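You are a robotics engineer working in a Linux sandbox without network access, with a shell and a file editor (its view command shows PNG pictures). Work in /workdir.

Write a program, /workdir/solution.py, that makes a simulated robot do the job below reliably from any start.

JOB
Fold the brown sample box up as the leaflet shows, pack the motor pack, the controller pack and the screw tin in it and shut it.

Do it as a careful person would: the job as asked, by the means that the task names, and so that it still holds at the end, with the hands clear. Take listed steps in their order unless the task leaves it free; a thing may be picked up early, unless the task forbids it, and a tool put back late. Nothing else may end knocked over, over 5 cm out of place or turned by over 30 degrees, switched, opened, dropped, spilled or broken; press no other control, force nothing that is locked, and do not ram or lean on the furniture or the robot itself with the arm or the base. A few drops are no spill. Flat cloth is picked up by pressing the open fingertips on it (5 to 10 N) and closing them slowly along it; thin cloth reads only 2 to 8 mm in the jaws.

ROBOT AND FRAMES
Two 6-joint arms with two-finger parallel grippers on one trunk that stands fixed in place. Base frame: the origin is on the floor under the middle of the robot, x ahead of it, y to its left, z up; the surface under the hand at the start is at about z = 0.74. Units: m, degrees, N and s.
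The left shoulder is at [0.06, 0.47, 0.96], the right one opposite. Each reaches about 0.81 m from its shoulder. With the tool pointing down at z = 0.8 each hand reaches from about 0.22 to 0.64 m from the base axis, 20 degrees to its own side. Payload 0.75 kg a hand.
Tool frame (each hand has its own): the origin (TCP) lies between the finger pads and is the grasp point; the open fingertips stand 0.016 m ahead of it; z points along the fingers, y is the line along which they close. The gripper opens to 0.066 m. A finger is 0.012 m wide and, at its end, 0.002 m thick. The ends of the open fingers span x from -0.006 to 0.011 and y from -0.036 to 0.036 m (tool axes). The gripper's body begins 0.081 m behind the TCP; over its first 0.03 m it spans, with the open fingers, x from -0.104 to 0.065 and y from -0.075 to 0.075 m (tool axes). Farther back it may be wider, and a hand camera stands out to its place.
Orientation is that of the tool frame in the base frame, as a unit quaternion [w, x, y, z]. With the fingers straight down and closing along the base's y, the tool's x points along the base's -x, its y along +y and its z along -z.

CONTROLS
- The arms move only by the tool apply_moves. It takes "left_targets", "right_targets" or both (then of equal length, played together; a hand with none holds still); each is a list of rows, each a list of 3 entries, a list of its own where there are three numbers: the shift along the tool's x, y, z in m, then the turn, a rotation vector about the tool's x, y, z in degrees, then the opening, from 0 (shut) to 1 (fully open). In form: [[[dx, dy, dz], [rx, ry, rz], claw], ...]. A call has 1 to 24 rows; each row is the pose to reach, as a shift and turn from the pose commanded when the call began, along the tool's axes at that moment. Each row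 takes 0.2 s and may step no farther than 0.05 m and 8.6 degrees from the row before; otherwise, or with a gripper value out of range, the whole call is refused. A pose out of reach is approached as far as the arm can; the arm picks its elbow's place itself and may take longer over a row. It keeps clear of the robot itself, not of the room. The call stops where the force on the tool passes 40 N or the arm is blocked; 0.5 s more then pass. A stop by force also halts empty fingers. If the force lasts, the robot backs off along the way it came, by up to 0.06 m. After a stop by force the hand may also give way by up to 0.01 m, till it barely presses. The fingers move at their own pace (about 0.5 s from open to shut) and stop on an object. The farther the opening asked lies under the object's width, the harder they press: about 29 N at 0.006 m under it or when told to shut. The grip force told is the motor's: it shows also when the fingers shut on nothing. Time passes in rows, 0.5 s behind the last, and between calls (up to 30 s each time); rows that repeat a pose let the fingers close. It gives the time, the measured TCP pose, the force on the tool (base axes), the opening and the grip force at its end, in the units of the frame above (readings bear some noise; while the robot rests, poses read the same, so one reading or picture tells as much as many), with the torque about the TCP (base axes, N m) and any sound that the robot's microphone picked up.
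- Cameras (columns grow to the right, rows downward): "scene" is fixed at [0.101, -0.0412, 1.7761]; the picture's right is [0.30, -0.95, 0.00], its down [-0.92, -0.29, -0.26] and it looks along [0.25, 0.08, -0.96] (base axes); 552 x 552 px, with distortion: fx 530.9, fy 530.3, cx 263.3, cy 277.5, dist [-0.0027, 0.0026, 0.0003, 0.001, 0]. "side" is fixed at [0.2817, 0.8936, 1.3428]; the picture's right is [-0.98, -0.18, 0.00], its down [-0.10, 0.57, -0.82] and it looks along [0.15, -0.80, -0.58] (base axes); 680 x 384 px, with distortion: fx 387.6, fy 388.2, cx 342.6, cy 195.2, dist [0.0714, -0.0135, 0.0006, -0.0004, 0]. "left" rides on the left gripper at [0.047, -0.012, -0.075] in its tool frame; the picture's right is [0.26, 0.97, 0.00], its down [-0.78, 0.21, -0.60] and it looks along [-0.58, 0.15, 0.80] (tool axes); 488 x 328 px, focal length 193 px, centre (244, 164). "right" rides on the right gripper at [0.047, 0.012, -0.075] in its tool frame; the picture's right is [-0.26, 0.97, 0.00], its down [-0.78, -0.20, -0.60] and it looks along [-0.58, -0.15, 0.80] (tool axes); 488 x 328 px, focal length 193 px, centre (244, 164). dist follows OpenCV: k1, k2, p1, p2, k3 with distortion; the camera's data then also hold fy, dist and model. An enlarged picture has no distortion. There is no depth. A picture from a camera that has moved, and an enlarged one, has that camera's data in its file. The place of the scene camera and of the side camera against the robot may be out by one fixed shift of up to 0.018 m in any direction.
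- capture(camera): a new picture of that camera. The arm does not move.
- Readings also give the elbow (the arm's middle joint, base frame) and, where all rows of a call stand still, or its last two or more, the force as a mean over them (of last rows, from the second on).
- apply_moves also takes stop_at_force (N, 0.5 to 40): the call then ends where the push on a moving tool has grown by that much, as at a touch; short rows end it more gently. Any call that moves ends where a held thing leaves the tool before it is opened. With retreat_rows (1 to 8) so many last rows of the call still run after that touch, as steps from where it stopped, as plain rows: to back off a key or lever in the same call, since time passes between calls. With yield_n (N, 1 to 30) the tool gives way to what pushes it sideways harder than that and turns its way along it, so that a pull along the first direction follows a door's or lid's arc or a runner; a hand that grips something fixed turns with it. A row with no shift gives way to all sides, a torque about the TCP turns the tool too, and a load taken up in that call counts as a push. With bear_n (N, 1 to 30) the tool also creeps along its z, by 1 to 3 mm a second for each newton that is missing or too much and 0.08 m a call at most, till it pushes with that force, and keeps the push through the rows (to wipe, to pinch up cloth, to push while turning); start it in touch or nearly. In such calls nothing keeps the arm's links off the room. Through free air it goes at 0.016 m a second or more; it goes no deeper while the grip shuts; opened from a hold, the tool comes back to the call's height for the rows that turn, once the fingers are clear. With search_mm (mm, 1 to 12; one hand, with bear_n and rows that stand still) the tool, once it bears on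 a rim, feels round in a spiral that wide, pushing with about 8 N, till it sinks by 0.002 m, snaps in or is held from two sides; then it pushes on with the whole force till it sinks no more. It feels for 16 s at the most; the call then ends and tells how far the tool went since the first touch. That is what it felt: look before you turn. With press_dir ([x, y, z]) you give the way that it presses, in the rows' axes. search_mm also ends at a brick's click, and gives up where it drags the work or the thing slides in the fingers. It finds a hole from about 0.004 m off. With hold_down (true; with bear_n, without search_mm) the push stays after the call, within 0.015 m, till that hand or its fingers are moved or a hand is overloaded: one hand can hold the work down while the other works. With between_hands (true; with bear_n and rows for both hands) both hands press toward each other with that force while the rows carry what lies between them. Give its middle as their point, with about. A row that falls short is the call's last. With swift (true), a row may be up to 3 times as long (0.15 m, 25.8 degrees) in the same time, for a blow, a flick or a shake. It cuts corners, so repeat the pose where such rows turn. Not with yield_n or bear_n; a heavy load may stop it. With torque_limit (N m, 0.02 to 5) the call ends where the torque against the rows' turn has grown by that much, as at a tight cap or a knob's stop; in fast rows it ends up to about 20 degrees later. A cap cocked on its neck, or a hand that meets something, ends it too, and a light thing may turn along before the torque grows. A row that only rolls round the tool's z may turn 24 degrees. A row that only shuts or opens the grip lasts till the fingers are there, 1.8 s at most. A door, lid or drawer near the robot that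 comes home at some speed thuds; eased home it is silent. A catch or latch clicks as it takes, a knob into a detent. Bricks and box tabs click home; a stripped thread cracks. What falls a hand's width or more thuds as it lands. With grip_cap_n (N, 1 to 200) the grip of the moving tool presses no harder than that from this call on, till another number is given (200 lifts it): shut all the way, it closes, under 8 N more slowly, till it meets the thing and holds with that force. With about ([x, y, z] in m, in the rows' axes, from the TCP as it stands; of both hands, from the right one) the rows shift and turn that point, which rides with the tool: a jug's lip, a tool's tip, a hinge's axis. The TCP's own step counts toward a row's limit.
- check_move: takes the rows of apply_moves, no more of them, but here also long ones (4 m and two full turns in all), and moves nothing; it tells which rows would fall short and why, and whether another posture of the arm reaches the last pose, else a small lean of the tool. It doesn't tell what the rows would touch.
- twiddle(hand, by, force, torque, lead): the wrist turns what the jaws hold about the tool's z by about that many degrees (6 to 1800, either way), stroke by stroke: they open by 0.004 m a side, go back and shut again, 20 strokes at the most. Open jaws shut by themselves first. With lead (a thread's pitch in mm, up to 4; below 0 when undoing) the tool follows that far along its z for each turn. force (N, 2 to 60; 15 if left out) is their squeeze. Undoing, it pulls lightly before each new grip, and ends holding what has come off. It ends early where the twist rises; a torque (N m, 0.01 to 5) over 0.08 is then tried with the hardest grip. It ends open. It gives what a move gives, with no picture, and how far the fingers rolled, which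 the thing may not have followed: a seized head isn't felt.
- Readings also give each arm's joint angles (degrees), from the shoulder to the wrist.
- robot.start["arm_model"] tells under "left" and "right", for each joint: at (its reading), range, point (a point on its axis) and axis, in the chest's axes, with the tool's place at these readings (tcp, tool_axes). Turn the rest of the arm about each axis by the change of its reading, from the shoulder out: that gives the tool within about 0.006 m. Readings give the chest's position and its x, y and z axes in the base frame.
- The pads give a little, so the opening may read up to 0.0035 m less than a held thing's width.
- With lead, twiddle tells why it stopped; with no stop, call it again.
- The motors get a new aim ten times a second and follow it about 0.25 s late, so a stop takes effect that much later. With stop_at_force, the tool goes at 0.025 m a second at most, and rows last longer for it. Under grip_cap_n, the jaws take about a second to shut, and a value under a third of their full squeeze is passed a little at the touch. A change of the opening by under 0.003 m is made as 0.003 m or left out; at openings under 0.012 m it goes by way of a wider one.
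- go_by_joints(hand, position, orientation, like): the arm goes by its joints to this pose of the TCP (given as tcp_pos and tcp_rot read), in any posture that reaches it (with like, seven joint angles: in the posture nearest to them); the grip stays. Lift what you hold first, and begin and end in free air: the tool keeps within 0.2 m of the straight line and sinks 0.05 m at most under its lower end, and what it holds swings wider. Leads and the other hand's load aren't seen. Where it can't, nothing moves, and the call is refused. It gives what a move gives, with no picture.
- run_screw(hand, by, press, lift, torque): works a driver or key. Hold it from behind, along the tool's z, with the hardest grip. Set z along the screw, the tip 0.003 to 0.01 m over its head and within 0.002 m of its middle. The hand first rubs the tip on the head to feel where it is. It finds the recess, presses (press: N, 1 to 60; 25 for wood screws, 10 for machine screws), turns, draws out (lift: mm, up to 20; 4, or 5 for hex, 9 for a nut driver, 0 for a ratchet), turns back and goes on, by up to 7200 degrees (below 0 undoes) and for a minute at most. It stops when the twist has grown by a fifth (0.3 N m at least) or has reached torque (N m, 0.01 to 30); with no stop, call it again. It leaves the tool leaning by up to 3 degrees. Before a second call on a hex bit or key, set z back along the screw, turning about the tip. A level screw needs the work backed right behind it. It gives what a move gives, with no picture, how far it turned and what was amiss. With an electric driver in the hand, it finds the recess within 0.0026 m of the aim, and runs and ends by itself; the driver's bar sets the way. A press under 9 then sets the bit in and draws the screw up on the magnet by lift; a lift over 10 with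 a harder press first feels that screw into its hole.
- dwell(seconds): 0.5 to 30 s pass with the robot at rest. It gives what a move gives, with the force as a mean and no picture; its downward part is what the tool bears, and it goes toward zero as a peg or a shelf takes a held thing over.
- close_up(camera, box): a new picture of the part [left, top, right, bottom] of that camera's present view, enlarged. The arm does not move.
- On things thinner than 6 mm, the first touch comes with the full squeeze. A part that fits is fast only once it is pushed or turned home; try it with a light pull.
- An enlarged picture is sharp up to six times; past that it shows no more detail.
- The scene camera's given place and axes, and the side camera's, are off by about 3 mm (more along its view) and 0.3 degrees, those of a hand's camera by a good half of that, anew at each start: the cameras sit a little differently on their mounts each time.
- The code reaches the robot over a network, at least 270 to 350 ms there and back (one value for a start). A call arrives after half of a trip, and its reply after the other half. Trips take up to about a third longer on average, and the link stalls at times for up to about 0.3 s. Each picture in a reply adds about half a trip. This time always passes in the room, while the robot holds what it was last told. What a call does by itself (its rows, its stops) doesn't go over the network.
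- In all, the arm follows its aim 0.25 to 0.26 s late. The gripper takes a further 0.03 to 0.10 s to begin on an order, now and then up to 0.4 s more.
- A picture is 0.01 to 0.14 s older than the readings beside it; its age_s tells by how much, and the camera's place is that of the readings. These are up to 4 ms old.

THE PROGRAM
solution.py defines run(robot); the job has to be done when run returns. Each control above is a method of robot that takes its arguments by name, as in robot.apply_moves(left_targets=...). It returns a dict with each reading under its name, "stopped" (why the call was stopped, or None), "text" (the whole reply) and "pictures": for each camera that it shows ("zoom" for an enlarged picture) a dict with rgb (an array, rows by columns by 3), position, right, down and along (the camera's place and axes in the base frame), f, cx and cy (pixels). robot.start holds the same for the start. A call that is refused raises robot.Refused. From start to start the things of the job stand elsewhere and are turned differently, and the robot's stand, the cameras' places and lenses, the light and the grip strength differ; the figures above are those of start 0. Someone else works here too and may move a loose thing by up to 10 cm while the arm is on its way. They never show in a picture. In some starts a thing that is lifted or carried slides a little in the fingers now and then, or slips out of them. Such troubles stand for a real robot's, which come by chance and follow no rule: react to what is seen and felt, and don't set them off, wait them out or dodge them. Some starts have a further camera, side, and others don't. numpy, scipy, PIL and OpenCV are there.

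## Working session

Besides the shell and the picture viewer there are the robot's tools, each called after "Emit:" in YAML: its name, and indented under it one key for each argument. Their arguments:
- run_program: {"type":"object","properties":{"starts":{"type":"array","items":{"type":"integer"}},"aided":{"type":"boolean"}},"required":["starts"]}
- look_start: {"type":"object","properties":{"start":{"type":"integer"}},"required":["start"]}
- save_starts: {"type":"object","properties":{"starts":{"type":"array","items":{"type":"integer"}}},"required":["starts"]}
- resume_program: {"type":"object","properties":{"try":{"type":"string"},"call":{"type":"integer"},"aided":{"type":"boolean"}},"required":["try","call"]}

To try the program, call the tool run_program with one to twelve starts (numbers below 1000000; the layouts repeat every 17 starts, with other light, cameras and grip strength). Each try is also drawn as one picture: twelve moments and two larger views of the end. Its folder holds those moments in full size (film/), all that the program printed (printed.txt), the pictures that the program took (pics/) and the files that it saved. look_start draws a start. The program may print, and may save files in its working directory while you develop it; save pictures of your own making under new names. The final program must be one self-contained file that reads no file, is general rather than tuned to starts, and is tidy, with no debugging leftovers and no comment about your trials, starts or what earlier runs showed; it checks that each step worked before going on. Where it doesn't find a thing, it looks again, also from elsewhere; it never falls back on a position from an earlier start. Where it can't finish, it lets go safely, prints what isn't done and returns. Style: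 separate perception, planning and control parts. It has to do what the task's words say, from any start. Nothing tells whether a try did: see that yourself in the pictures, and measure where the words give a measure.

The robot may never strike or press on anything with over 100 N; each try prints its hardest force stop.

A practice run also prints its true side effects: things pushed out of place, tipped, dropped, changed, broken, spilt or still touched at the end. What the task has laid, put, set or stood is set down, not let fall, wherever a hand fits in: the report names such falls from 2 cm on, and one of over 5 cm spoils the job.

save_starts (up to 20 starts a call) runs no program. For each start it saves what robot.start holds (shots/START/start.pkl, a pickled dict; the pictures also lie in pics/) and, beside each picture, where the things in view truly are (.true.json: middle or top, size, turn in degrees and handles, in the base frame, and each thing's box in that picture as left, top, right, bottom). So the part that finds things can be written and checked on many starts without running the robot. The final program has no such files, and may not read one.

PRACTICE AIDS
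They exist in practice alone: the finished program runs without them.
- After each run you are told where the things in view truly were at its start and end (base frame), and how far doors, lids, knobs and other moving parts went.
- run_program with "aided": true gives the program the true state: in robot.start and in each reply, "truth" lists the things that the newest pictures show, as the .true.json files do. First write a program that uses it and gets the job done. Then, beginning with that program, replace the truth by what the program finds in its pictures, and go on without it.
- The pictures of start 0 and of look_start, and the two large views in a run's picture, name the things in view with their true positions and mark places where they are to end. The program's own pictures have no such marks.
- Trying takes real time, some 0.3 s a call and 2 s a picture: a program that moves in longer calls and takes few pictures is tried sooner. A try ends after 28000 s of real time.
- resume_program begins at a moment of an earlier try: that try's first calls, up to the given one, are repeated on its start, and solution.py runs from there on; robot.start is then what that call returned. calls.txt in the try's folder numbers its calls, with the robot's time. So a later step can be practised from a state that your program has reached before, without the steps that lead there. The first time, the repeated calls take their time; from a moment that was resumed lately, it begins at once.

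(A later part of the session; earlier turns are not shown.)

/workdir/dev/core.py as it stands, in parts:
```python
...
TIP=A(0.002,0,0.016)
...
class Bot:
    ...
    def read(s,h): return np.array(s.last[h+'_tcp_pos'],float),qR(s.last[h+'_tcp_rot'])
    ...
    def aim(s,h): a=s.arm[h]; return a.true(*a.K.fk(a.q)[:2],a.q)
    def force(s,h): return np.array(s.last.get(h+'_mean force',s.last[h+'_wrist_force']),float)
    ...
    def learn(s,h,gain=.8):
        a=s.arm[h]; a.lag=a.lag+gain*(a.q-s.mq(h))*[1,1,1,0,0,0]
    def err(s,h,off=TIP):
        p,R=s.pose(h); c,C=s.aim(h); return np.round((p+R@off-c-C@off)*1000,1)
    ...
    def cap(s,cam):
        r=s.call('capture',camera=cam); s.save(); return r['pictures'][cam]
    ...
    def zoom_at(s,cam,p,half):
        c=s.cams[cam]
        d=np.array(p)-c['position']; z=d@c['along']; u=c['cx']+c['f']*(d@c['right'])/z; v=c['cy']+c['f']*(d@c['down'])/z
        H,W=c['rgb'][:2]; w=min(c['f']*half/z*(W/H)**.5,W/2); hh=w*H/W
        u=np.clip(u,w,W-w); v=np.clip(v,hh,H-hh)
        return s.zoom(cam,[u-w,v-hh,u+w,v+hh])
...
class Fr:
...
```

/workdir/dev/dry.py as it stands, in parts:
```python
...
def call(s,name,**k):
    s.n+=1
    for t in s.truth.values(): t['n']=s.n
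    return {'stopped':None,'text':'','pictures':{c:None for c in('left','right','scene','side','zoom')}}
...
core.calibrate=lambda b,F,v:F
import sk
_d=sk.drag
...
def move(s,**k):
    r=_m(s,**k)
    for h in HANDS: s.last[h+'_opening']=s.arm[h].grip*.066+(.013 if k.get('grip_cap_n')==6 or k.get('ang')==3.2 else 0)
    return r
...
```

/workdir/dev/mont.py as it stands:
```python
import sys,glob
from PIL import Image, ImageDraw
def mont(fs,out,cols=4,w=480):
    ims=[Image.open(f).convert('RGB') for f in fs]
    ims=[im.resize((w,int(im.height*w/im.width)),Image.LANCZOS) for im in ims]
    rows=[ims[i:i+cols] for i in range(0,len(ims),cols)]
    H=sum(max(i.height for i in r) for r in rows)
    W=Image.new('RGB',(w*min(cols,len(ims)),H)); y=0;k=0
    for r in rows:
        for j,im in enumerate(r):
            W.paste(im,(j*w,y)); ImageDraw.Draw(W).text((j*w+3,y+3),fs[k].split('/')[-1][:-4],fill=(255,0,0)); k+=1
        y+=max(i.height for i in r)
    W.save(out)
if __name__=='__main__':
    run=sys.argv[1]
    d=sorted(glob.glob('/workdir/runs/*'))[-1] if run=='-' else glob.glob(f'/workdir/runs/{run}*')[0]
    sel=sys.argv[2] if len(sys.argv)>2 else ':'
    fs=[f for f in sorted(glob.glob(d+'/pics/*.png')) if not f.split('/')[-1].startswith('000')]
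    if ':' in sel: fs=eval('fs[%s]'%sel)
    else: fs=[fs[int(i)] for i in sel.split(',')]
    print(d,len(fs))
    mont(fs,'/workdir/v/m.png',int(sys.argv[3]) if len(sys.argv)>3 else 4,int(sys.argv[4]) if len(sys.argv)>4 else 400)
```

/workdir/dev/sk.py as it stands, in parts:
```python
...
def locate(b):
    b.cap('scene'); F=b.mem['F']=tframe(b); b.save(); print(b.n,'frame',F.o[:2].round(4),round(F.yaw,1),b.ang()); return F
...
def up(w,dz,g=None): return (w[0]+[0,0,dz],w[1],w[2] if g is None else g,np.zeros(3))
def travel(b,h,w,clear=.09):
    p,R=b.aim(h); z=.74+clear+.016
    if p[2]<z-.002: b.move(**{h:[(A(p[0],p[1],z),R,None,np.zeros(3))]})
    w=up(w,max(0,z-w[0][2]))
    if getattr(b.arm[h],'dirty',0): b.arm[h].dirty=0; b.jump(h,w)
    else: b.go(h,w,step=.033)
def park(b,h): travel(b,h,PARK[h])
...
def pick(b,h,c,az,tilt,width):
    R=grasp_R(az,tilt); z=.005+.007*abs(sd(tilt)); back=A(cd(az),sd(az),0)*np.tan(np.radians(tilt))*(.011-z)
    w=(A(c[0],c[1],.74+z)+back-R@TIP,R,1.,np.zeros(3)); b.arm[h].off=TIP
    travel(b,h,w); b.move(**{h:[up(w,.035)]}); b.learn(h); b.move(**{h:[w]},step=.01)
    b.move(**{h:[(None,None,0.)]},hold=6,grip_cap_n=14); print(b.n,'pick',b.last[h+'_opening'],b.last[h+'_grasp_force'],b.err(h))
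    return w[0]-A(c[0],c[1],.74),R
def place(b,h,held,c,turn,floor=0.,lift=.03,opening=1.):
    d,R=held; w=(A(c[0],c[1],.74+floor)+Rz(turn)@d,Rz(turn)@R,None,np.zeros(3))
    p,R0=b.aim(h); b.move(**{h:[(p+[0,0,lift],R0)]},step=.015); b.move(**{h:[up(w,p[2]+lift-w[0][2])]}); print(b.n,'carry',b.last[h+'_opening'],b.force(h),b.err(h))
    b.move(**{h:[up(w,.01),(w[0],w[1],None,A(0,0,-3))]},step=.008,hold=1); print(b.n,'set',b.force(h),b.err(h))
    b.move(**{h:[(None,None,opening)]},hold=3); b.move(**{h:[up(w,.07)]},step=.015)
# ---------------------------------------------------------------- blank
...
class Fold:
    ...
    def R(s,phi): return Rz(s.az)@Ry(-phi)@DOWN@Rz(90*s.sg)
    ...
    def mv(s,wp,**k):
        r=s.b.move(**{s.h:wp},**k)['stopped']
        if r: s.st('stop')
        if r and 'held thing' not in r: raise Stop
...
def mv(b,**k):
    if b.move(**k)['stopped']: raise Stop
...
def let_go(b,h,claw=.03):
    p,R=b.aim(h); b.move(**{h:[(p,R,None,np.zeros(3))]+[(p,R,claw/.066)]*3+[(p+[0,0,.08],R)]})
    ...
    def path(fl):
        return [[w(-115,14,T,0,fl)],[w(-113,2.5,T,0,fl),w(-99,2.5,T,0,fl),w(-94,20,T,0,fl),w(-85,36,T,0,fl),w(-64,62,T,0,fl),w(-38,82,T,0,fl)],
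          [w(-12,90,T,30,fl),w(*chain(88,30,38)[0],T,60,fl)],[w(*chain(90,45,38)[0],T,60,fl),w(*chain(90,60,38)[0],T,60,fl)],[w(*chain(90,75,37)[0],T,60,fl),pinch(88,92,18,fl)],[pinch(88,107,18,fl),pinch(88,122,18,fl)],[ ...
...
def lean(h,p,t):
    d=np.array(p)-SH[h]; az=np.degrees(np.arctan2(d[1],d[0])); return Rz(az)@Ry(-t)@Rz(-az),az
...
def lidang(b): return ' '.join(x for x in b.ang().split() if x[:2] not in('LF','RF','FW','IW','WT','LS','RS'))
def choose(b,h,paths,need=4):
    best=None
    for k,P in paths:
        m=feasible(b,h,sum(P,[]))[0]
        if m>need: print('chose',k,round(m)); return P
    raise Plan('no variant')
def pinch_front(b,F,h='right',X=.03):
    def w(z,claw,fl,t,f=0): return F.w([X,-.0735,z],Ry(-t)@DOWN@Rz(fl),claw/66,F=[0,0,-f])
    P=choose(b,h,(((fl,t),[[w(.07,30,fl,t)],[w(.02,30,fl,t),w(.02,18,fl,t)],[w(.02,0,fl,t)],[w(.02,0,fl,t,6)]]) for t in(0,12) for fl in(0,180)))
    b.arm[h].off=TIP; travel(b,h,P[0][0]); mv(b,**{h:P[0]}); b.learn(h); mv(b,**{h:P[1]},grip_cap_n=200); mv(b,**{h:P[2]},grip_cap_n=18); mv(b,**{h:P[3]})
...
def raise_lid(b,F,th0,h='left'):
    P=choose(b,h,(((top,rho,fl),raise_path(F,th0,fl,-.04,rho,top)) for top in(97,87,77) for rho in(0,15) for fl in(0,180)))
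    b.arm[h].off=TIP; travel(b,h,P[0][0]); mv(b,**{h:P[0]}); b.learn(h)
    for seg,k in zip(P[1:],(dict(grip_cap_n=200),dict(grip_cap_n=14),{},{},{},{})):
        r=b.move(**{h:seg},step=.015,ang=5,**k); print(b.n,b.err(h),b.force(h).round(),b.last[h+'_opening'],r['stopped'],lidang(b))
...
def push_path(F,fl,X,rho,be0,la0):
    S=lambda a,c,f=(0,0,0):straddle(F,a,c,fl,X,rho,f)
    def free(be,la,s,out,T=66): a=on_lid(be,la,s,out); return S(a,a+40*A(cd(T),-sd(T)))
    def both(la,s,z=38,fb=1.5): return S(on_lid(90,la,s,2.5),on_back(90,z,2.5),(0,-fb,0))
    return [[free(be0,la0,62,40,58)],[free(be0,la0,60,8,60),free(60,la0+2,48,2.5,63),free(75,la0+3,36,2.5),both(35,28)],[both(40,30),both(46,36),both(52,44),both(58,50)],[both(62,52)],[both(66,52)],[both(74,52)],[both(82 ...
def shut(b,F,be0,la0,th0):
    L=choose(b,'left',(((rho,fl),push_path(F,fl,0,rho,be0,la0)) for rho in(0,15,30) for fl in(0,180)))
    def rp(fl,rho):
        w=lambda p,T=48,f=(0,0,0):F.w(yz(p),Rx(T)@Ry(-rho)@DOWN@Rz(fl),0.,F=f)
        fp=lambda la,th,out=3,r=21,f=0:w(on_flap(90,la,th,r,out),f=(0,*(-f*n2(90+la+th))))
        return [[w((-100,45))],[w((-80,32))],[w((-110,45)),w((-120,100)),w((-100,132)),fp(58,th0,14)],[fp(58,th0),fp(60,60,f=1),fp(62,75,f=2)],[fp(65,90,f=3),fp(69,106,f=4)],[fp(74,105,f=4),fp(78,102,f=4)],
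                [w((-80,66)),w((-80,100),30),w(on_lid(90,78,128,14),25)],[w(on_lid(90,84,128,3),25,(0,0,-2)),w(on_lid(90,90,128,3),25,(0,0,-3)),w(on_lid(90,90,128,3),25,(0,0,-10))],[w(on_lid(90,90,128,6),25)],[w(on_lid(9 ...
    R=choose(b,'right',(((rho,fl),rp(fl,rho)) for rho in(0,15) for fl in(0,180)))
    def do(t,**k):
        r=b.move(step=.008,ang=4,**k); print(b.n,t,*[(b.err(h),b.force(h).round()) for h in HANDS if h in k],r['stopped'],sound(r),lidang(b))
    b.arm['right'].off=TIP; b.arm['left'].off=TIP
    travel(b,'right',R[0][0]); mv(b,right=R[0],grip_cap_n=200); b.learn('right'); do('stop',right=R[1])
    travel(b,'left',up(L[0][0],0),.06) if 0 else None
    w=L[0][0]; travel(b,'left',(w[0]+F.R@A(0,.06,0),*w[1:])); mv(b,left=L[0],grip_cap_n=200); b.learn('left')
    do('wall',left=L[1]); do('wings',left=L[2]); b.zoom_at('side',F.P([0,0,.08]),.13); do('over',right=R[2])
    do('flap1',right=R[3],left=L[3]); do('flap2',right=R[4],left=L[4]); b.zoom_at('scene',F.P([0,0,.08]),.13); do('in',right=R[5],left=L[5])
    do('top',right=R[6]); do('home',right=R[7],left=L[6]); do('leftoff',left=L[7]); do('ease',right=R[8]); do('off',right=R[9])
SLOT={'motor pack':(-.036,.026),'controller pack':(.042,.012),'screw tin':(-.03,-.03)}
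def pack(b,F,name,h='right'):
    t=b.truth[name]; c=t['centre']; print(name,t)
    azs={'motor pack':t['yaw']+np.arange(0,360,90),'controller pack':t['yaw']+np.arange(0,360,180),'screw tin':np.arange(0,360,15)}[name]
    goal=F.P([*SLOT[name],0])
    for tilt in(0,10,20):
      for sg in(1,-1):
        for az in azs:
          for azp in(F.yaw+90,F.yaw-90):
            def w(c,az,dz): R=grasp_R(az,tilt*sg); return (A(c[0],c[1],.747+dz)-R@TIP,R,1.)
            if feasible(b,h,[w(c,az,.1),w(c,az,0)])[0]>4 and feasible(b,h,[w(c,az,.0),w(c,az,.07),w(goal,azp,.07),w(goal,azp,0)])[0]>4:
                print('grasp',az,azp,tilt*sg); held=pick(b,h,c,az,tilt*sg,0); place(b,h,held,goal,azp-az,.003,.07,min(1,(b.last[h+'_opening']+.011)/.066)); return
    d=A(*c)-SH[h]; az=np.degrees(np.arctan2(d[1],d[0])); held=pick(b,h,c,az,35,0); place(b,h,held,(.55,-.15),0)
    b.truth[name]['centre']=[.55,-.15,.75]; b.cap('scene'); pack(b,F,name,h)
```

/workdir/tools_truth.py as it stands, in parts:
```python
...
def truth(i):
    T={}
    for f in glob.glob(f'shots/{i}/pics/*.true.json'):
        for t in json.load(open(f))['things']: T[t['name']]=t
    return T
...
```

```bash
cd /workdir; cut -c1-220 runs/050*/printed.txt | head -34; python3 dev/mont.py - : 3 560
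```

```text
267 frame [ 0.38   -0.0126] -2.2 box [0.38, -0.013, 0.742] -2.0 t0 FW=89 IW=94 LBE=76 LFE=90? Lw=91 LS=89 flap=46 RBE=75? RFE=90? Rw=95 RS=89 WT=85
motor pack {'name': 'motor pack', 'centre': [0.52, -0.263, 0.751], 'size': [0.052, 0.052, 0.022], 'yaw': -90.0, 'tilt': 0, 'foot_top_z': [0.74, 0.762], 'n': 267}
grasp -90.0 87.81608230166788 0
271 pick 0.0507 14.1 [-0.7 -1.3 -2.1]
STOP 273 stopped in row 9 (right hand): the held thing left the tool; the commanded pose is now the measured one
273 carry 0.0366 [-2.  -0.8 -0.3] [0. 0. 0.]
275 set [ -1.9 -10.8  32.5] [26.2  0.1 40.3]
controller pack {'name': 'controller pack', 'centre': [0.306, -0.26, 0.75], 'size': [0.072, 0.038, 0.02], 'yaw': -6.0, 'tilt': 0, 'foot_top_z': [0.74, 0.76], 'n': 277}
grasp -6.0 -92.18391769833212 0
283 pick 0.0 22.0 [-1.1 -1.6 -1.9]
285 carry 0.0 [-5.  -7.7 -0.7] [-0.1 -0.5  2. ]
286 set [ 0.1 -0.6  1.3] [-2.3 -2.9 -5.3]
screw tin {'name': 'screw tin', 'centre': [0.634, -0.077, 0.75], 'size': [0.042, 0.042, 0.02], 'yaw': 50.0, 'tilt': 0, 'foot_top_z': [0.74, 0.76], 'n': 288}
293 pick 0.0411 12.2 [ 1.4 -2.9  0. ]
295 carry 0.0411 [ 3.7  3.5 -3.3] [-1.9  1.8  0.1]
296 set [-5.2 -1.4  7.5] [-2.2  0.1 -0.2]
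screw tin {'name': 'screw tin', 'centre': [0.547, -0.15, 0.75], 'size': [0.042, 0.042, 0.02], 'yaw': 50.0, 'tilt': 0, 'foot_top_z': [0.74, 0.76], 'n': 299}
grasp 0 87.81608230166788 0
304 pick 0.0411 13.0 [ 1.4  1.2 -4.8]
306 carry 0.0411 [ 3.4  5.8 -1.5] [1.5 5.8 0.1]
307 set [-0.3 -1.7  0.6] [-1.1  1.8 -7.2]
312 frame [0.292  0.0973] 2.2 box [0.292, 0.097, 0.742] 2.0 t0 FW=89 IW=95 LBE=76 LFE=90? Lw=91 LS=89? flap=46 RBE=75 RFE=90? Rw=95 RS=89? WT=84
PACKED 313
chose (0, 0) 15
chose (97, 0, 0) 19
321 [12.1 -4.6  2.7] [-1. -1.  2.] 0.0122 None box [0.292, 0.096, 0.742] 2.0 t0 LBE=76? Lw=91 flap=48 RBE=75? Rw=95
322 [13.7 -2.7  1.6] [-1.  1.  1.] 0.0022 None box [0.292, 0.096, 0.742] 2.0 t0 LBE=76? Lw=91 lid=1 flap=44 RBE=75? Rw=95
323 [ 7.5 -3.  10.4] [-1.  3. -1.] 0.0022 None box [0.29, 0.095, 0.744] 3.0 t2 LBE=76? Lw=91 lid=53 flap=24 RBE=75? Rw=95
324 [ 8.5  1.3 15. ] [-2.  8. -5.] 0.0022 None box [0.289, 0.098, 0.765] 4.0 t18 LBE=76? Lw=91 lid=78 flap=10 RBE=75? Rw=95
325 [ 6.6 -4.  11.4] [ 2. -4. -3.] 0.0022 None box [0.289, 0.099, 0.755] 3.0 t10 LBE=76? Lw=91 lid=59 flap=25 RBE=75? Rw=95
326 [ 5.1 -1.6 14.3] [-2.  4. -1.] 0.0204 None box [0.29, 0.096, 0.742] 2.0 t0 LBE=77 Lw=91 lid=59? flap=25? RBE=76 Rw=95?
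330 frame [0.2893 0.0953] 2.5 box [0.289, 0.095, 0.741] 2.0 t0 FW=89 IW=95 LBE=77 LFE=90? Lw=91 LS=89? lid=28 flap=31 RBE=76 RFE=90 Rw=95 RS=89? WT=84
RAISED 331
chose (0, 0) 25
/workdir/runs/050_start0 6
```

View /workdir/v/m.png

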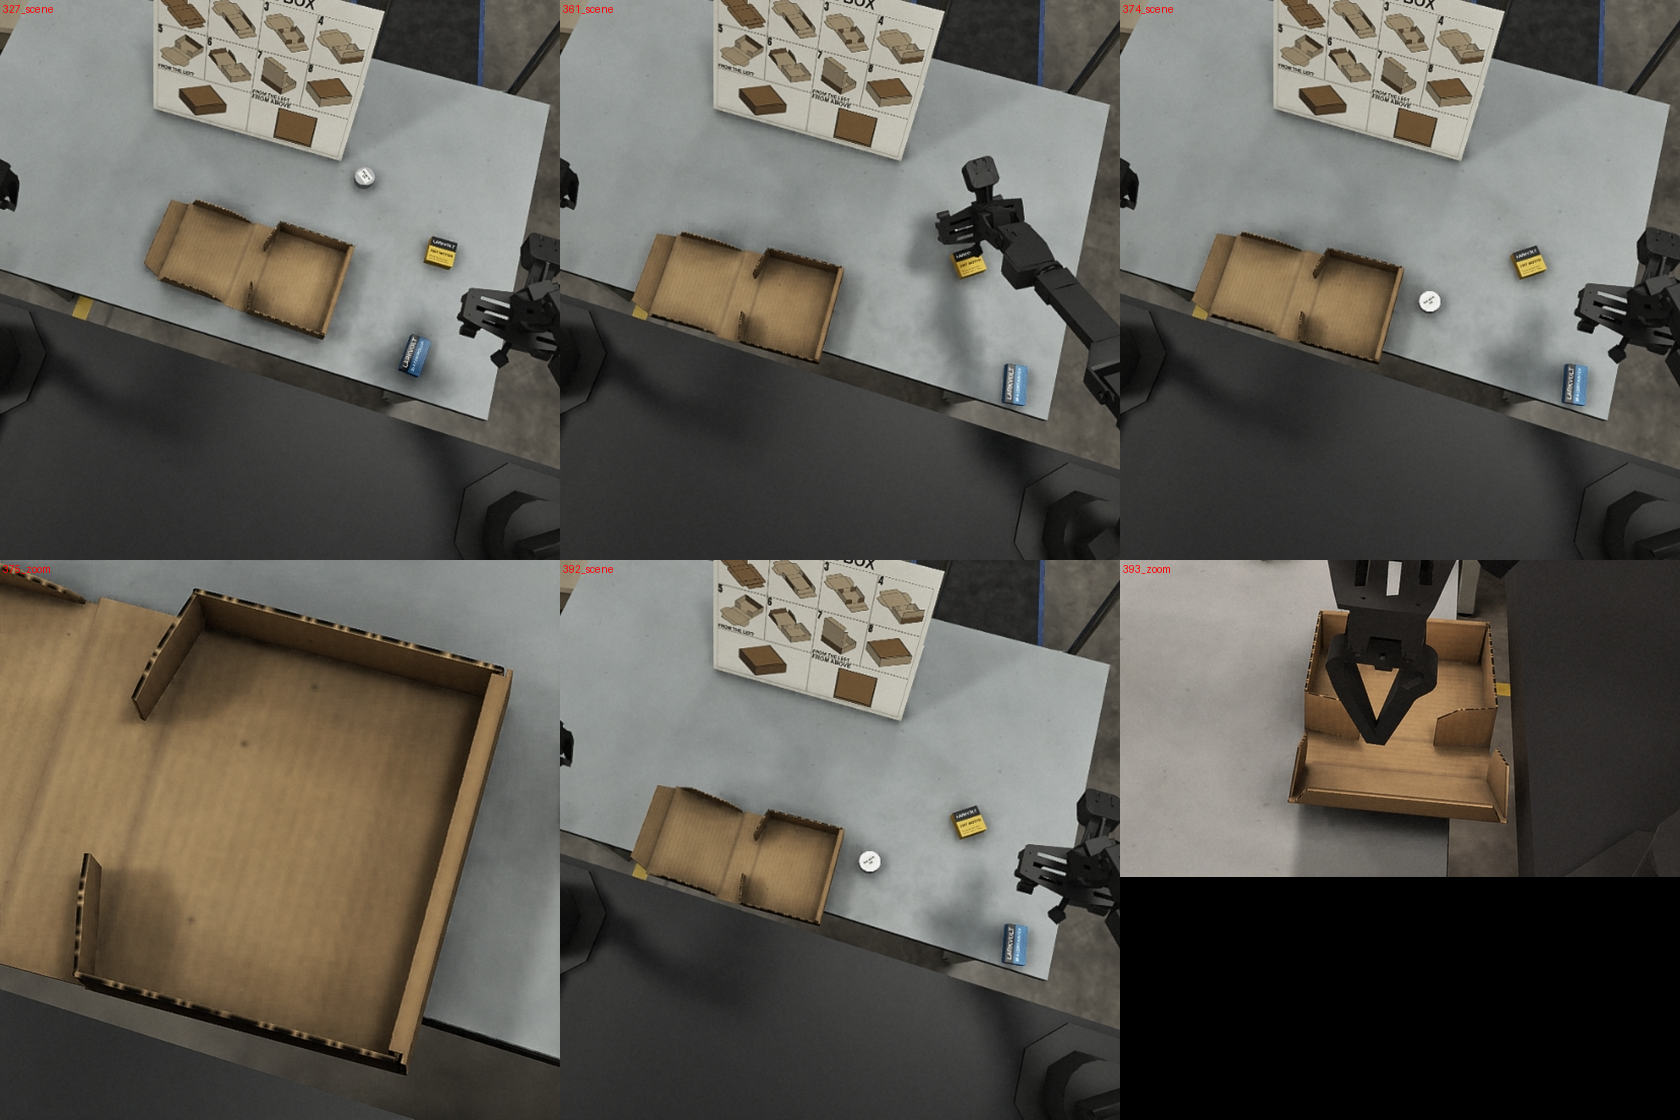

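```bash
cd /workdir; python3 - <<'E'
s=open('dev/sk.py').read()
s=s.replace("""    p,R0=b.aim(h); b.move(**{h:[(p+[0,0,lift],R0)]},step=.015); b.move(**{h:[up(w,p[2]+lift-w[0][2])]}); print(b.n,'carry',b.last[h+'_opening'],b.force(h),b.err(h))
""","""    p,R0=b.aim(h); op=b.last[h+'_opening']; top=up(w,p[2]+lift-w[0][2]); d=top[0]-p; d[2]=0; k=max(0,1-.16/np.linalg.norm(d))
    for seg in([(p+[0,0,.03],R0)],[(p+d*k+[0,0,.03],R0@rv(vr(R0.T@w[1])*k)),(p+d*k+[0,0,lift],None)],[top]):
        r=b.move(**{h:seg},step=.02); print(b.n,'carry',b.last[h+'_opening'],b.force(h),b.err(h))
        if r['stopped'] or b.last[h+'_opening']<op-.004: return False
""")
s=s.replace("b.move(**{h:[(None,None,opening)]},hold=3); b.move(**{h:[up(w,.07)]},step=.015)","b.move(**{h:[(None,None,opening)]},hold=3); b.move(**{h:[up(w,.07)]},step=.015); return True")
s=s.replace("held=pick(b,h,c,az,tilt*sg,0); place(b,h,held,goal,azp-az,.003,.07,min(1,(b.last[h+'_opening']+.011)/.066)); return\n",
"""held=pick(b,h,c,az,tilt*sg,0)
                if b.last[h+'_opening']>.03 and place(b,h,held,goal,azp-az,.003,.07,min(1,(b.last[h+'_opening']+.011)/.066)): return
                park(b,h); b.cap('scene'); return pack(b,F,name,h)
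""")
s=s.replace("for azp in(F.yaw+90,F.yaw-90):","for azp in sorted((F.yaw+90,F.yaw-90),key=lambda a:-cd(a-az)):")
s=s.replace("        for az in azs:\n","        for az in sorted(azs,key=lambda a:-abs(sd(a-F.yaw))):\n")
s+='''
def tuck_path(h,F,sx,sy,fl,tilt,lean_out=0.):
    L=F.R.T@lean(h,F.P([sx*.0915,sy*.0735,0]),tilt)[0]@F.R
    def w(bx,by,ax=2.5,z=14,claw=None):
        op=ax-bx; return F.w([sx*(.0915+(ax+bx)/2000),sy*(.0735+by/1000),z/1000],L@DOWN@Rz(fl),(op if claw is None else claw)/66,F=[0,0,0])
    arc=[w(-33*sd(t)-2,33*cd(t)+10*sd(t)**.5*(t<150)) for t in np.arange(70,166,8.)]
    return [[w(-26,36,22,62)],[w(-26,36,22),w(-32,30,6)]+arc+[w(-6,-32,claw=0)],[w(-6,-32,claw=0)]*2,[w(-20,-28,4),w(-32,-8,5),w(-34,16,6),w(-34,20,14),w(-34,20,14,66)]]
def tuck(b,h,F,sx,sy=1):
    P=choose(b,h,(((t,fl),tuck_path(h,F,sx,sy,fl,t)) for t in(0,8,15) for fl in(90,-90)))
    b.arm[h].off=TIP; travel(b,h,P[0][0],.07); mv(b,**{h:P[0]},grip_cap_n=200); b.learn(h)
    for seg in P[1:]:
        r=b.move(**{h:seg},step=.012); print(b.n,'tuck',b.err(h),b.force(h).round(),b.last[h+'_opening'],r['stopped'],lidang(b))
'''
open('dev/sk.py','w').write(s)
E
cat > solution.py <<'E'
import sys; sys.path.insert(0,'/workdir/dev')
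from sk import *
def run(robot):
    b=Bot(robot,('050_start0',267)); F=b.mem['F']=Fr((.38,-.0126),-2.2)
    pinch_front(b,F,X=0); tuck(b,'left',F,-1); tuck(b,'left',F,1); let_go(b,'right'); park(b,'left'); park(b,'right'); F=locate(b); print('TUCKED',b.n)
    for n in SLOT: pack(b,F,n)
    park(b,'right'); F=locate(b); b.zoom_at('scene',F.P([0,0,.02]),.13); print('PACKED',b.n)
    pinch_front(b,F); raise_lid(b,F,46); let_go(b,'right'); park(b,'left'); park(b,'right'); F=locate(b)
    b.zoom_at('side',F.P([0,0.1,.06]),.2); print('RAISED',b.n)
    if b.truth['back wall']['now']>25:
        shut(b,F,*[b.truth[k]['now'] for k in('back wall','lid','lid flap')]); park(b,'left'); park(b,'right'); b.call('dwell',seconds=3); F=locate(b); b.zoom_at('side',F.P([0,0,.04]),.14)
E
sed -i 's/>.03 and place/>DRY and place/' dev/sk.py; sed -i 's/^PIV=/DRY=.03\nPIV=/' dev/sk.py; sed -i 's/^import sk$/import sk; sk.DRY=-1/' dev/dry.py
python3 dev/dry.py 0 -v | cut -c1-120 | grep -v carry | tail -42
```

```text
chose (0, 0) 27
chose (0, 90) 26
275 tuck [0. 0. 0.] [-1.  0. -0.] 0.0 None box [0.382, 0.159, 0.741] 25.0 t0 flap=46 Rw=95
276 tuck [0. 0. 0.] [-1.  0. -0.] 0.0 None box [0.382, 0.159, 0.741] 25.0 t0 flap=46 Rw=95
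277 tuck [-0.  0. -0.] [-1.  0. -0.] 0.048 None box [0.382, 0.159, 0.741] 25.0 t0 flap=46 Rw=95
chose (8, 90) 9
281 tuck [-0.  0. -0.] [-1.  0. -0.] 0.0 None box [0.382, 0.159, 0.741] 25.0 t0 flap=46 Rw=95
282 tuck [-0.  0. -0.] [-1.  0. -0.] 0.0 None box [0.382, 0.159, 0.741] 25.0 t0 flap=46 Rw=95
283 tuck [-0.  0.  0.] [-1.  0. -0.] 0.048 None box [0.382, 0.159, 0.741] 25.0 t0 flap=46 Rw=95
TUCKED 287
motor pack {'name': 'motor pack', 'centre': [0.466, -0.169, 0.751], 'size': [0.052, 0.052, 0.022], 'yaw': -46.0, 'tilt':
grasp 44.0 87.8 0
291 pick 0.0 0.0 [-0. -0. -0.]
295 set [ 0.5 -0.2 -0.1] [ 0.  0. -0.]
controller pack {'name': 'controller pack', 'centre': [0.306, -0.26, 0.75], 'size': [0.072, 0.038, 0.02], 'yaw': -6.0, '
grasp -6.0 -92.2 0
302 pick 0.0 0.0 [ 0. -0.  0.]
306 set [ 0.5 -0.2 -0.1] [0. 0. 0.]
screw tin {'name': 'screw tin', 'centre': [0.634, -0.077, 0.75], 'size': [0.042, 0.042, 0.02], 'yaw': 50.0, 'tilt': 0, '
313 pick 0.0 0.0 [0. 0. 0.]
317 set [ 0.5 -0.2 -0.1] [ 0.  0. -0.]
screw tin {'name': 'screw tin', 'centre': [0.55, -0.15, 0.75], 'size': [0.042, 0.042, 0.02], 'yaw': 50.0, 'tilt': 0, 'fo
grasp 90 87.8 0
325 pick 0.0 0.0 [0. 0. 0.]
329 set [ 0.5 -0.2 -0.1] [ 0. -0.  0.]
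PACKED 334
chose (0, 0) 24
chose (97, 15, 0) 5
342 [-0.  0. -0.] [-1.  0. -0.] 0.012 None box [0.382, 0.159, 0.741] 25.0 t0 flap=46 Rw=95
343 [-0.  0. -0.] [-1.  0. -0.] 0.0 None box [0.382, 0.159, 0.741] 25.0 t0 flap=46 Rw=95
344 [0. 0. 0.] [-1.  0. -0.] 0.0 None box [0.382, 0.159, 0.741] 25.0 t0 flap=46 Rw=95
345 [ 0.  0. -0.] [-1.  0. -0.] 0.0 None box [0.382, 0.159, 0.741] 25.0 t0 flap=46 Rw=95
346 [-0.  0.  0.] [-1.  0. -0.] 0.0 None box [0.382, 0.159, 0.741] 25.0 t0 flap=46 Rw=95
347 [-0.  0. -0.] [-1.  0. -0.] 0.02 None box [0.382, 0.159, 0.741] 25.0 t0 flap=46 Rw=95
RAISED 351
dry ok
```

```bash
cd /workdir; cat >> dev/sk.py <<'E'
def press_roll(b,F,h='right',f=14):
    def w(z,fl,f=0): return F.w([0,-.073,z],Rx(35)@DOWN@Rz(fl),1.,F=[0,0,-f])
    P=choose(b,h,((fl,[[w(.066,fl)],[w(.056,fl),w(.056,fl,f)]]) for fl in(90,-90)))
    b.arm[h].off=TIP; travel(b,h,P[0][0]); mv(b,**{h:P[0]},grip_cap_n=200); b.learn(h); mv(b,**{h:P[1]},step=.005); print('roll pressed',b.err(h),b.force(h))
E
sed -i "s/pinch_front(b,F,X=0); tuck(b,'left',F,-1); tuck(b,'left',F,1); let_go(b,'right')/press_roll(b,F); tuck(b,'left',F,-1); tuck(b,'left',F,1); unhold(b,'right')/" solution.py; python3 dev/dry.py 0
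```

```text
dry ok
```

Emit:
resume_program:
  try: "050_start0"
  call: 267
  aided: true

```text
start 0: the program ran to its end; ended at 904 s after 93 calls; force stops 0; side effects: none; picture: runs/051_start0/film.png
truly, at the start (base frame, m): brown sample box middle [0.382, 0.159, 0.741], turned 25.0 degrees; motor pack middle [0.466, -0.169, 0.751], turned -46.0 degrees; brown sample box inside top [0.381, 0.16, 0.743], turned 25.0 degrees; controller pack middle [0.306, -0.26, 0.75], turned -6.0 degrees; screw tin middle [0.634, -0.077, 0.75], turned 50.0 degrees; brown sample box left front ear middle [0.32, 0.017, 0.741], turned to -0.0 degrees (shut 90.0, open 0.0); brown sample box left side middle [0.276, 0.11, 0.741], turned to 0.0 degrees (shut 90.0, open 0.0); brown sample box front wall middle [0.424, 0.067, 0.741], turned to -0.0 degrees (shut 90.0, open 0.0); brown sample box wall top middle [0.436, 0.041, 0.741], turned to -0.0 degrees (shut 90.0, open 0.0); brown sample box inner wall middle [0.448, 0.016, 0.741], turned to -0.0 degrees (shut 90.0, open 0.0); brown sample box left back ear middle [0.234, 0.201, 0.741], turned to 0.0 degrees (shut 90.0, open 0.0); brown sample box back wall middle [0.339, 0.25, 0.741], turned to -0.0 degrees (shut 90.0, open 0.0); brown sample box right front ear middle [0.53, 0.114, 0.741], turned to -0.0 degrees (shut 90.0, open 0.0); brown sample box right side middle [0.487, 0.207, 0.741], turned to 0.0 degrees (shut 90.0, open 0.0); brown sample box right back ear middle [0.445, 0.299, 0.741], turned to 0.0 degrees (shut 90.0, open 0.0); brown sample box left lid wing middle [0.202, 0.296, 0.741], turned to 0.0 degrees (shut 90.0, open 0.0)
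truly, at the end (base frame, m): brown sample box middle [0.391, -0.006, 0.741], turned -10.0 degrees; motor pack middle [0.356, 0.019, 0.754], turned -101.0 degrees; brown sample box inside top [0.392, -0.004, 0.743], turned -10.0 degrees; controller pack middle [0.437, -0.015, 0.753], turned -101.0 degrees; screw tin middle [0.355, -0.039, 0.753], turned 54.0 degrees; brown sample box wall top middle [0.379, -0.078, 0.791], turned to 84.6 degrees (shut 90.0, open 0.0); brown sample box lid flap middle [0.432, 0.233, 0.862], turned to 40.9 degrees (shut 90.0, open 0.0); brown sample box front wall middle [0.379, -0.082, 0.766], turned to 89.4 degrees (shut 90.0, open 0.0); brown sample box inner wall middle [0.38, -0.075, 0.767], turned to 94.5 degrees (shut 90.0, open 0.0); brown sample box right front ear middle [0.441, -0.089, 0.767], turned to 89.6 degrees (shut 90.0, open 0.0); brown sample box left lid wing middle [0.334, 0.178, 0.816], turned to 90.6 degrees (shut 90.0, open 0.0); brown sample box left side middle [0.301, 0.009, 0.766], turned to 90.1 degrees (shut 90.0, open 0.0); brown sample box lid middle [0.421, 0.172, 0.8], turned to 18.9 degrees (shut 90.0, open 0.0); brown sample box right side middle [0.482, -0.021, 0.766], turned to 89.0 degrees (shut 90.0, open 0.0); brown sample box right lid wing middle [0.504, 0.149, 0.816], turned to 94.8 degrees (shut 90.0, open 0.0); brown sample box left back ear middle [0.34, 0.076, 0.766], turned to 92.8 degrees (shut 90.0, open 0.0)
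truly, parts that move: brown sample box left front ear turns from 90 (shut) to 0 (open) degrees: -0 at the start, -0 to 90 on the way, 89.6 at the end; brown sample box left side turns from 90 (shut) to 0 (open) degrees: 0 at the start, 0 to 91.6 on the way, 90.1 at the end; brown sample box front wall turns from 90 (shut) to 0 (open) degrees: -0 at the start, -0 to 90.6 on the way, 89.4 at the end; brown sample box wall top turns from 90 (shut) to 0 (open) degrees: -0 at the start, -0 to 85.4 on the way, 84.6 at the end; brown sample box inner wall turns from 90 (shut) to 0 (open) degrees: -0 at the start, -0 to 95.2 on the way, 94.5 at the end; brown sample box left back ear turns from 90 (shut) to 0 (open) degrees: 0 at the start, 0 to 168.7 on the way, 92.8 at the end; brown sample box back wall turns from 90 (shut) to 0 (open) degrees: -0 at the start, -0.1 to 18 on the way, 18 at the end; brown sample box right front ear turns from 90 (shut) to 0 (open) degrees: -0 at the start, -0 to 89.6 on the way, 89.6 at the end
.072, 0.038, 0.02], 'yaw': -6.0, 'tilt': 0, 'foot_top_z': [0.74, 0.76], 'n': 297}
grasp -6.0 79.51215724463283 10
302 pick 0.0 22.6 [-1.6 -2.6 -0.9]
controller pack {'name': 'controller pack', 'centre': [0.275, -0.344, 0.75], 'size': [0.072, 0.038, 0.02], 'yaw': 8.0, 'tilt': 0, 'foot_top_z': [0.74, 0.76], 'n': 305}
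grasp 188.0 79.51215724463283 10
309 pick 0.0366 12.0 [-0.2 -0.6 -1.8]
310 carry 0.0366 [-0.4  0.4 -2.5] [ 2.5  0.2 -0.1]
311 carry 0.0366 [ 0.2  0.2 -2.9] [ 1.3 -1.1  1.8]
312 carry 0.0366 [-5.  -5.7 -0.1] [ 2.3 -3.5  0.2]
313 set [-4.2 -6.2  7.5] [ 0.8 -2.3  0.7]
screw tin {'name': 'screw tin', 'centre': [0.634, -0.077, 0.75], 'size': [0.042, 0.042, 0.02], 'yaw': 50.0, 'tilt': 0, 'foot_top_z': [0.74, 0.76], 'n': 315}
320 pick 0.0411 12.5 [ 3.3 -2.   0.1]
321 carry 0.0411 [ 8.2  5.1 -2.8] [ 1.8 -3.4 -1.9]
322 carry 0.0411 [ 8.1   5.52 -2.58] [ 1.9 -3.5 -1.6]
323 carry 0.0411 [ 4.1  2.6 -2.2] [-1.   1.6 -1.3]
324 set [-4.9 -3.   7.6] [-1.6  1.3 -0.6]
screw tin {'name': 'screw tin', 'centre': [0.546, -0.15, 0.75], 'size': [0.042, 0.042, 0.02], 'yaw': 52.0, 'tilt': 0, 'foot_top_z': [0.74, 0.76], 'n': 327}
grasp 75 79.51215724463283 0
332 pick 0.0407 12.3 [-2.8 -0.2 -4.1]
333 carry 0.0407 [ 0.2  0.7 -2.7] [-0.9  1.3 -0.2]
334 carry 0.0407 [ 0.  -0.7 -2.2] [-2.5  2.2 -0.8]
335 carry 0.0407 [ 3.4  5.3 -1.9] [-1.9  2.2 -0.6]
336 set [-0.4 -0.3  4.5] [-3.3 -1.5 -5. ]
341 frame [ 0.3916 -0.0041] -9.4 box [0.392, -0.004, 0.741] -9.0 t0 FW=89 IW=94 LBE=93 LFE=90? Lw=91 LS=90 flap=46 RBE=87? RFE=90? Rw=95 RS=89 WT=85
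PACKED 342
chose (0, 0) 23
chose (97, 15, 0) 17
350 [ 4.1 -3.6  4.9] [-2.  1.  2.] 0.0126 None box [0.391, -0.005, 0.741] -10.0 t0 LBE=93? Lw=91 flap=48 RBE=86 Rw=95
351 [ 5.1 -1.7  4.2] [-2.  2.  2.] 0.0019 None box [0.392, -0.006, 0.741] -10.0 t0 LBE=93? Lw=91 lid=1 flap=44 RBE=86 Rw=95
352 [4.1 2.5 5.9] [-4.  6.  2.] 0.0022 None box [0.391, -0.006, 0.741] -9.0 t0 LBE=93? Lw=91 lid=51 flap=29 RBE=86 Rw=95
353 [3.8 1.1 5.7] [-4.  9. -3.] 0.0022 None box [0.391, -0.006, 0.748] -9.0 t5 LBE=93? Lw=91 lid=39 flap=20 RBE=87 Rw=95
354 [4.  1.4 5.1] [ 3. -6. -1.] 0.0022 None box [0.391, -0.006, 0.745] -10.0 t3 LBE=93? Lw=91 lid=31 flap=35 RBE=87 Rw=95
355 [1.3 1.8 6.6] [-2.  5. -1.] 0.0204 None box [0.391, -0.006, 0.741] -10.0 t0 BW=18 LBE=93 Lw=91 lid=31? flap=41 RBE=87 Rw=95?
359 frame [ 0.3914 -0.0059] -9.5 box [0.391, -0.006, 0.741] -10.0 t0 BW=18? FW=89 IW=94 LBE=93 LFE=90 Lw=91 LS=90 lid=19 flap=41 RBE=87? RFE=90? Rw=95 RS=89 WT=85
RAISED 360
```

```bash
cd /workdir; cut -c1-170 runs/051*/printed.txt | head -60; python3 dev/mont.py - -6: 3 560
```

```text
chose 90 40
roll pressed [-4.  -4.2 -6.9] [ 1.2 -0.5 15.8]
chose (0, 90) 26
273 tuck [11.  22.5  0. ] [-4. 17.  8.] 0.0 None box [0.392, -0.029, 0.741] -1.0 t0 LBE=169 Lw=91 flap=46? RBE=75 Rw=95
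274 tuck [11.  22.4  0. ] [-3. 15.  8.] 0.0 None box [0.392, -0.029, 0.741] -1.0 t0 LBE=169 Lw=91 flap=46? RBE=75 Rw=95
275 tuck [1.8 0.8 0.6] [ 0.  1. -3.] 0.0485 None box [0.39, -0.026, 0.741] 0.0 t0 LBE=93 Lw=91 flap=46? RBE=75 Rw=95
chose (8, 90) 9
279 tuck [1.6 1.4 1.4] [-6.  7.  2.] 0.0 None box [0.399, -0.024, 0.741] -8.0 t0 LBE=93 Lw=91 flap=46? RBE=152 Rw=95
280 tuck [1.8 1.3 1.4] [-6.  6.  1.] 0.0 None box [0.399, -0.024, 0.741] -8.0 t0 LBE=93 Lw=91 flap=46? RBE=152 Rw=95
281 tuck [-2.3 -1.3 -0.3] [ 0.  1. -3.] 0.0485 None box [0.401, -0.022, 0.741] -10.0 t0 LBE=93 Lw=91 flap=46? RBE=87 Rw=95
287 frame [ 0.394  -0.0124] -10.5 box [0.394, -0.012, 0.742] -11.0 t0 FW=89 IW=94 LBE=93 LFE=90? Lw=91 LS=92 flap=46 RBE=87 RFE=90? Rw=95 RS=89 WT=85
TUCKED 287
motor pack {'name': 'motor pack', 'centre': [0.52, -0.263, 0.751], 'size': [0.052, 0.052, 0.022], 'yaw': -90.0, 'tilt': 0, 'foot_top_z': [0.74, 0.762], 'n': 287}
grasp -90.0 -100.48784275536717 0
291 pick 0.0507 12.3 [-0.6 -2.7 -2.1]
292 carry 0.0507 [ 0.6  0.8 -2.4] [-0.9 -2.3  0.1]
293 carry 0.0507 [ 0.7  1.7 -2.4] [-2.1  0.9 -0. ]
294 carry 0.0507 [-4.6 -7.3  1.6] [-3.9  0.2 -2.4]
295 set [-3.7 -5.   6.6] [-5.5 -1.3 -3.1]
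controller pack {'name': 'controller pack', 'centre': [0.306, -0.26, 0.75], 'size': [0.072, 0.038, 0.02], 'yaw': -6.0, 'tilt': 0, 'foot_top_z': [0.74, 0.76], 'n': 297}
grasp -6.0 79.51215724463283 10
302 pick 0.0 22.6 [-1.6 -2.6 -0.9]
controller pack {'name': 'controller pack', 'centre': [0.275, -0.344, 0.75], 'size': [0.072, 0.038, 0.02], 'yaw': 8.0, 'tilt': 0, 'foot_top_z': [0.74, 0.76], 'n': 305}
grasp 188.0 79.51215724463283 10
309 pick 0.0366 12.0 [-0.2 -0.6 -1.8]
310 carry 0.0366 [-0.4  0.4 -2.5] [ 2.5  0.2 -0.1]
311 carry 0.0366 [ 0.2  0.2 -2.9] [ 1.3 -1.1  1.8]
312 carry 0.0366 [-5.  -5.7 -0.1] [ 2.3 -3.5  0.2]
313 set [-4.2 -6.2  7.5] [ 0.8 -2.3  0.7]
screw tin {'name': 'screw tin', 'centre': [0.634, -0.077, 0.75], 'size': [0.042, 0.042, 0.02], 'yaw': 50.0, 'tilt': 0, 'foot_top_z': [0.74, 0.76], 'n': 315}
320 pick 0.0411 12.5 [ 3.3 -2.   0.1]
321 carry 0.0411 [ 8.2  5.1 -2.8] [ 1.8 -3.4 -1.9]
322 carry 0.0411 [ 8.1   5.52 -2.58] [ 1.9 -3.5 -1.6]
323 carry 0.0411 [ 4.1  2.6 -2.2] [-1.   1.6 -1.3]
324 set [-4.9 -3.   7.6] [-1.6  1.3 -0.6]
screw tin {'name': 'screw tin', 'centre': [0.546, -0.15, 0.75], 'size': [0.042, 0.042, 0.02], 'yaw': 52.0, 'tilt': 0, 'foot_top_z': [0.74, 0.76], 'n': 327}
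grasp 75 79.51215724463283 0
332 pick 0.0407 12.3 [-2.8 -0.2 -4.1]
333 carry 0.0407 [ 0.2  0.7 -2.7] [-0.9  1.3 -0.2]
334 carry 0.0407 [ 0.  -0.7 -2.2] [-2.5  2.2 -0.8]
335 carry 0.0407 [ 3.4  5.3 -1.9] [-1.9  2.2 -0.6]
336 set [-0.4 -0.3  4.5] [-3.3 -1.5 -5. ]
341 frame [ 0.3916 -0.0041] -9.4 box [0.392, -0.004, 0.741] -9.0 t0 FW=89 IW=94 LBE=93 LFE=90? Lw=91 LS=90 flap=46 RBE=87? RFE=90? Rw=95 RS=89 WT=85
PACKED 342
chose (0, 0) 23
chose (97, 15, 0) 17
350 [ 4.1 -3.6  4.9] [-2.  1.  2.] 0.0126 None box [0.391, -0.005, 0.741] -10.0 t0 LBE=93? Lw=91 flap=48 RBE=86 Rw=95
351 [ 5.1 -1.7  4.2] [-2.  2.  2.] 0.0019 None box [0.392, -0.006, 0.741] -10.0 t0 LBE=93? Lw=91 lid=1 flap=44 RBE=86 Rw=95
352 [4.1 2.5 5.9] [-4.  6.  2.] 0.0022 None box [0.391, -0.006, 0.741] -9.0 t0 LBE=93? Lw=91 lid=51 flap=29 RBE=86 Rw=95
353 [3.8 1.1 5.7] [-4.  9. -3.] 0.0022 None box [0.391, -0.006, 0.748] -9.0 t5 LBE=93? Lw=91 lid=39 flap=20 RBE=87 Rw=95
354 [4.  1.4 5.1] [ 3. -6. -1.] 0.0022 None box [0.391, -0.006, 0.745] -10.0 t3 LBE=93? Lw=91 lid=31 flap=35 RBE=87 Rw=95
355 [1.3 1.8 6.6] [-2.  5. -1.] 0.0204 None box [0.391, -0.006, 0.741] -10.0 t0 BW=18 LBE=93 Lw=91 lid=31? flap=41 RBE=87 Rw=95?
359 frame [ 0.3914 -0.0059] -9.5 box [0.391, -0.006, 0.741] -10.0 t0 BW=18? FW=89 IW=94 LBE=93 LFE=90 Lw=91 LS=90 lid=19 flap=41 RBE=87? RFE=90? Rw=95 RS=89 WT=85
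RAISED 360
/workdir/runs/051_start0 6
```

View /workdir/v/m.png

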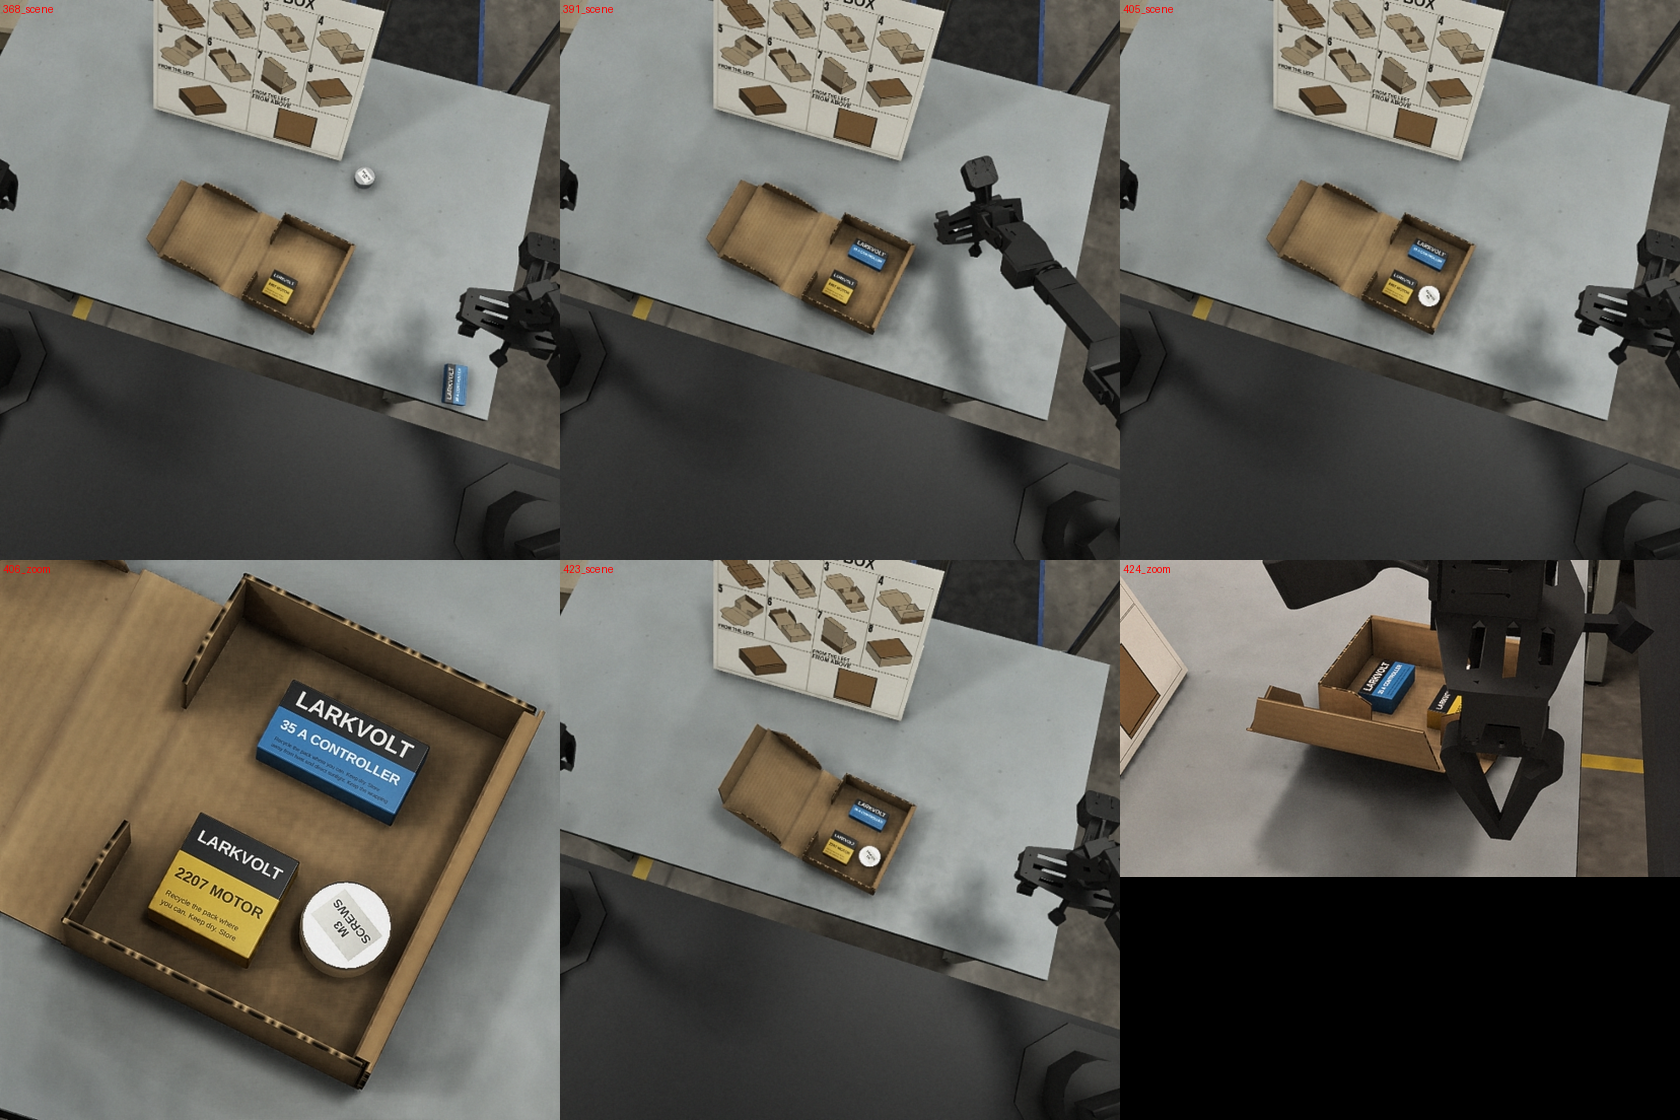

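```bash
cd /workdir; python3 - <<'E'
s=open('dev/sk.py').read()
s=s.replace("[[free(be0,la0,62,40,58)],[free(be0,la0,60,8,60),free(60,la0+2,48,2.5,63),free(75,la0+3,36,2.5),both(35,28)],","[[free(be0,la0,140,30)],[free(be0,la0,118,14),free(be0+8,la0+3,118,2.5),free(40,24,118,2.5),free(55,28,110,2.5),free(70,28,70,2.5),free(82,28,40,2.5),both(35,28)],")
s=s.replace("do('wall',left=L[1]);","do('up',left=L[1][:4]); do('wall',left=L[1][4:]);")
s=s.replace("def w(bx,by,ax=2.5,z=14,claw=None):","def w(bx,by,ax=2.5,z=14,claw=None):").replace("arc=[w(-33*sd(t)-2,33*cd(t)+10*sd(t)**.5*(t<150)) for t","arc=[w(-33*sd(t)-2,33*cd(t)+10*sd(t)**.5*(t<150),np.interp(t,(130,160),(12,2.5))) for t").replace("w(-32,30,6)]+arc","w(-32,30,14)]+arc")
open('dev/sk.py','w').write(s)
E
cat > solution.py <<'E'
import sys; sys.path.insert(0,'/workdir/dev')
from sk import *
def run(robot):
    b=Bot(robot,('051_start0',360)); F=b.mem['F']
    shut(b,F,18,19,41); park(b,'left'); park(b,'right'); b.call('dwell',seconds=3); F=locate(b); b.zoom_at('side',F.P([0,0,.04]),.14); b.zoom_at('scene',F.P([0,0,.04]),.14)
E
python3 dev/dry.py 0 -v | grep -v box
```

```text
chose (0, 0) 25
chose (0, 0) 36
dry ok
```

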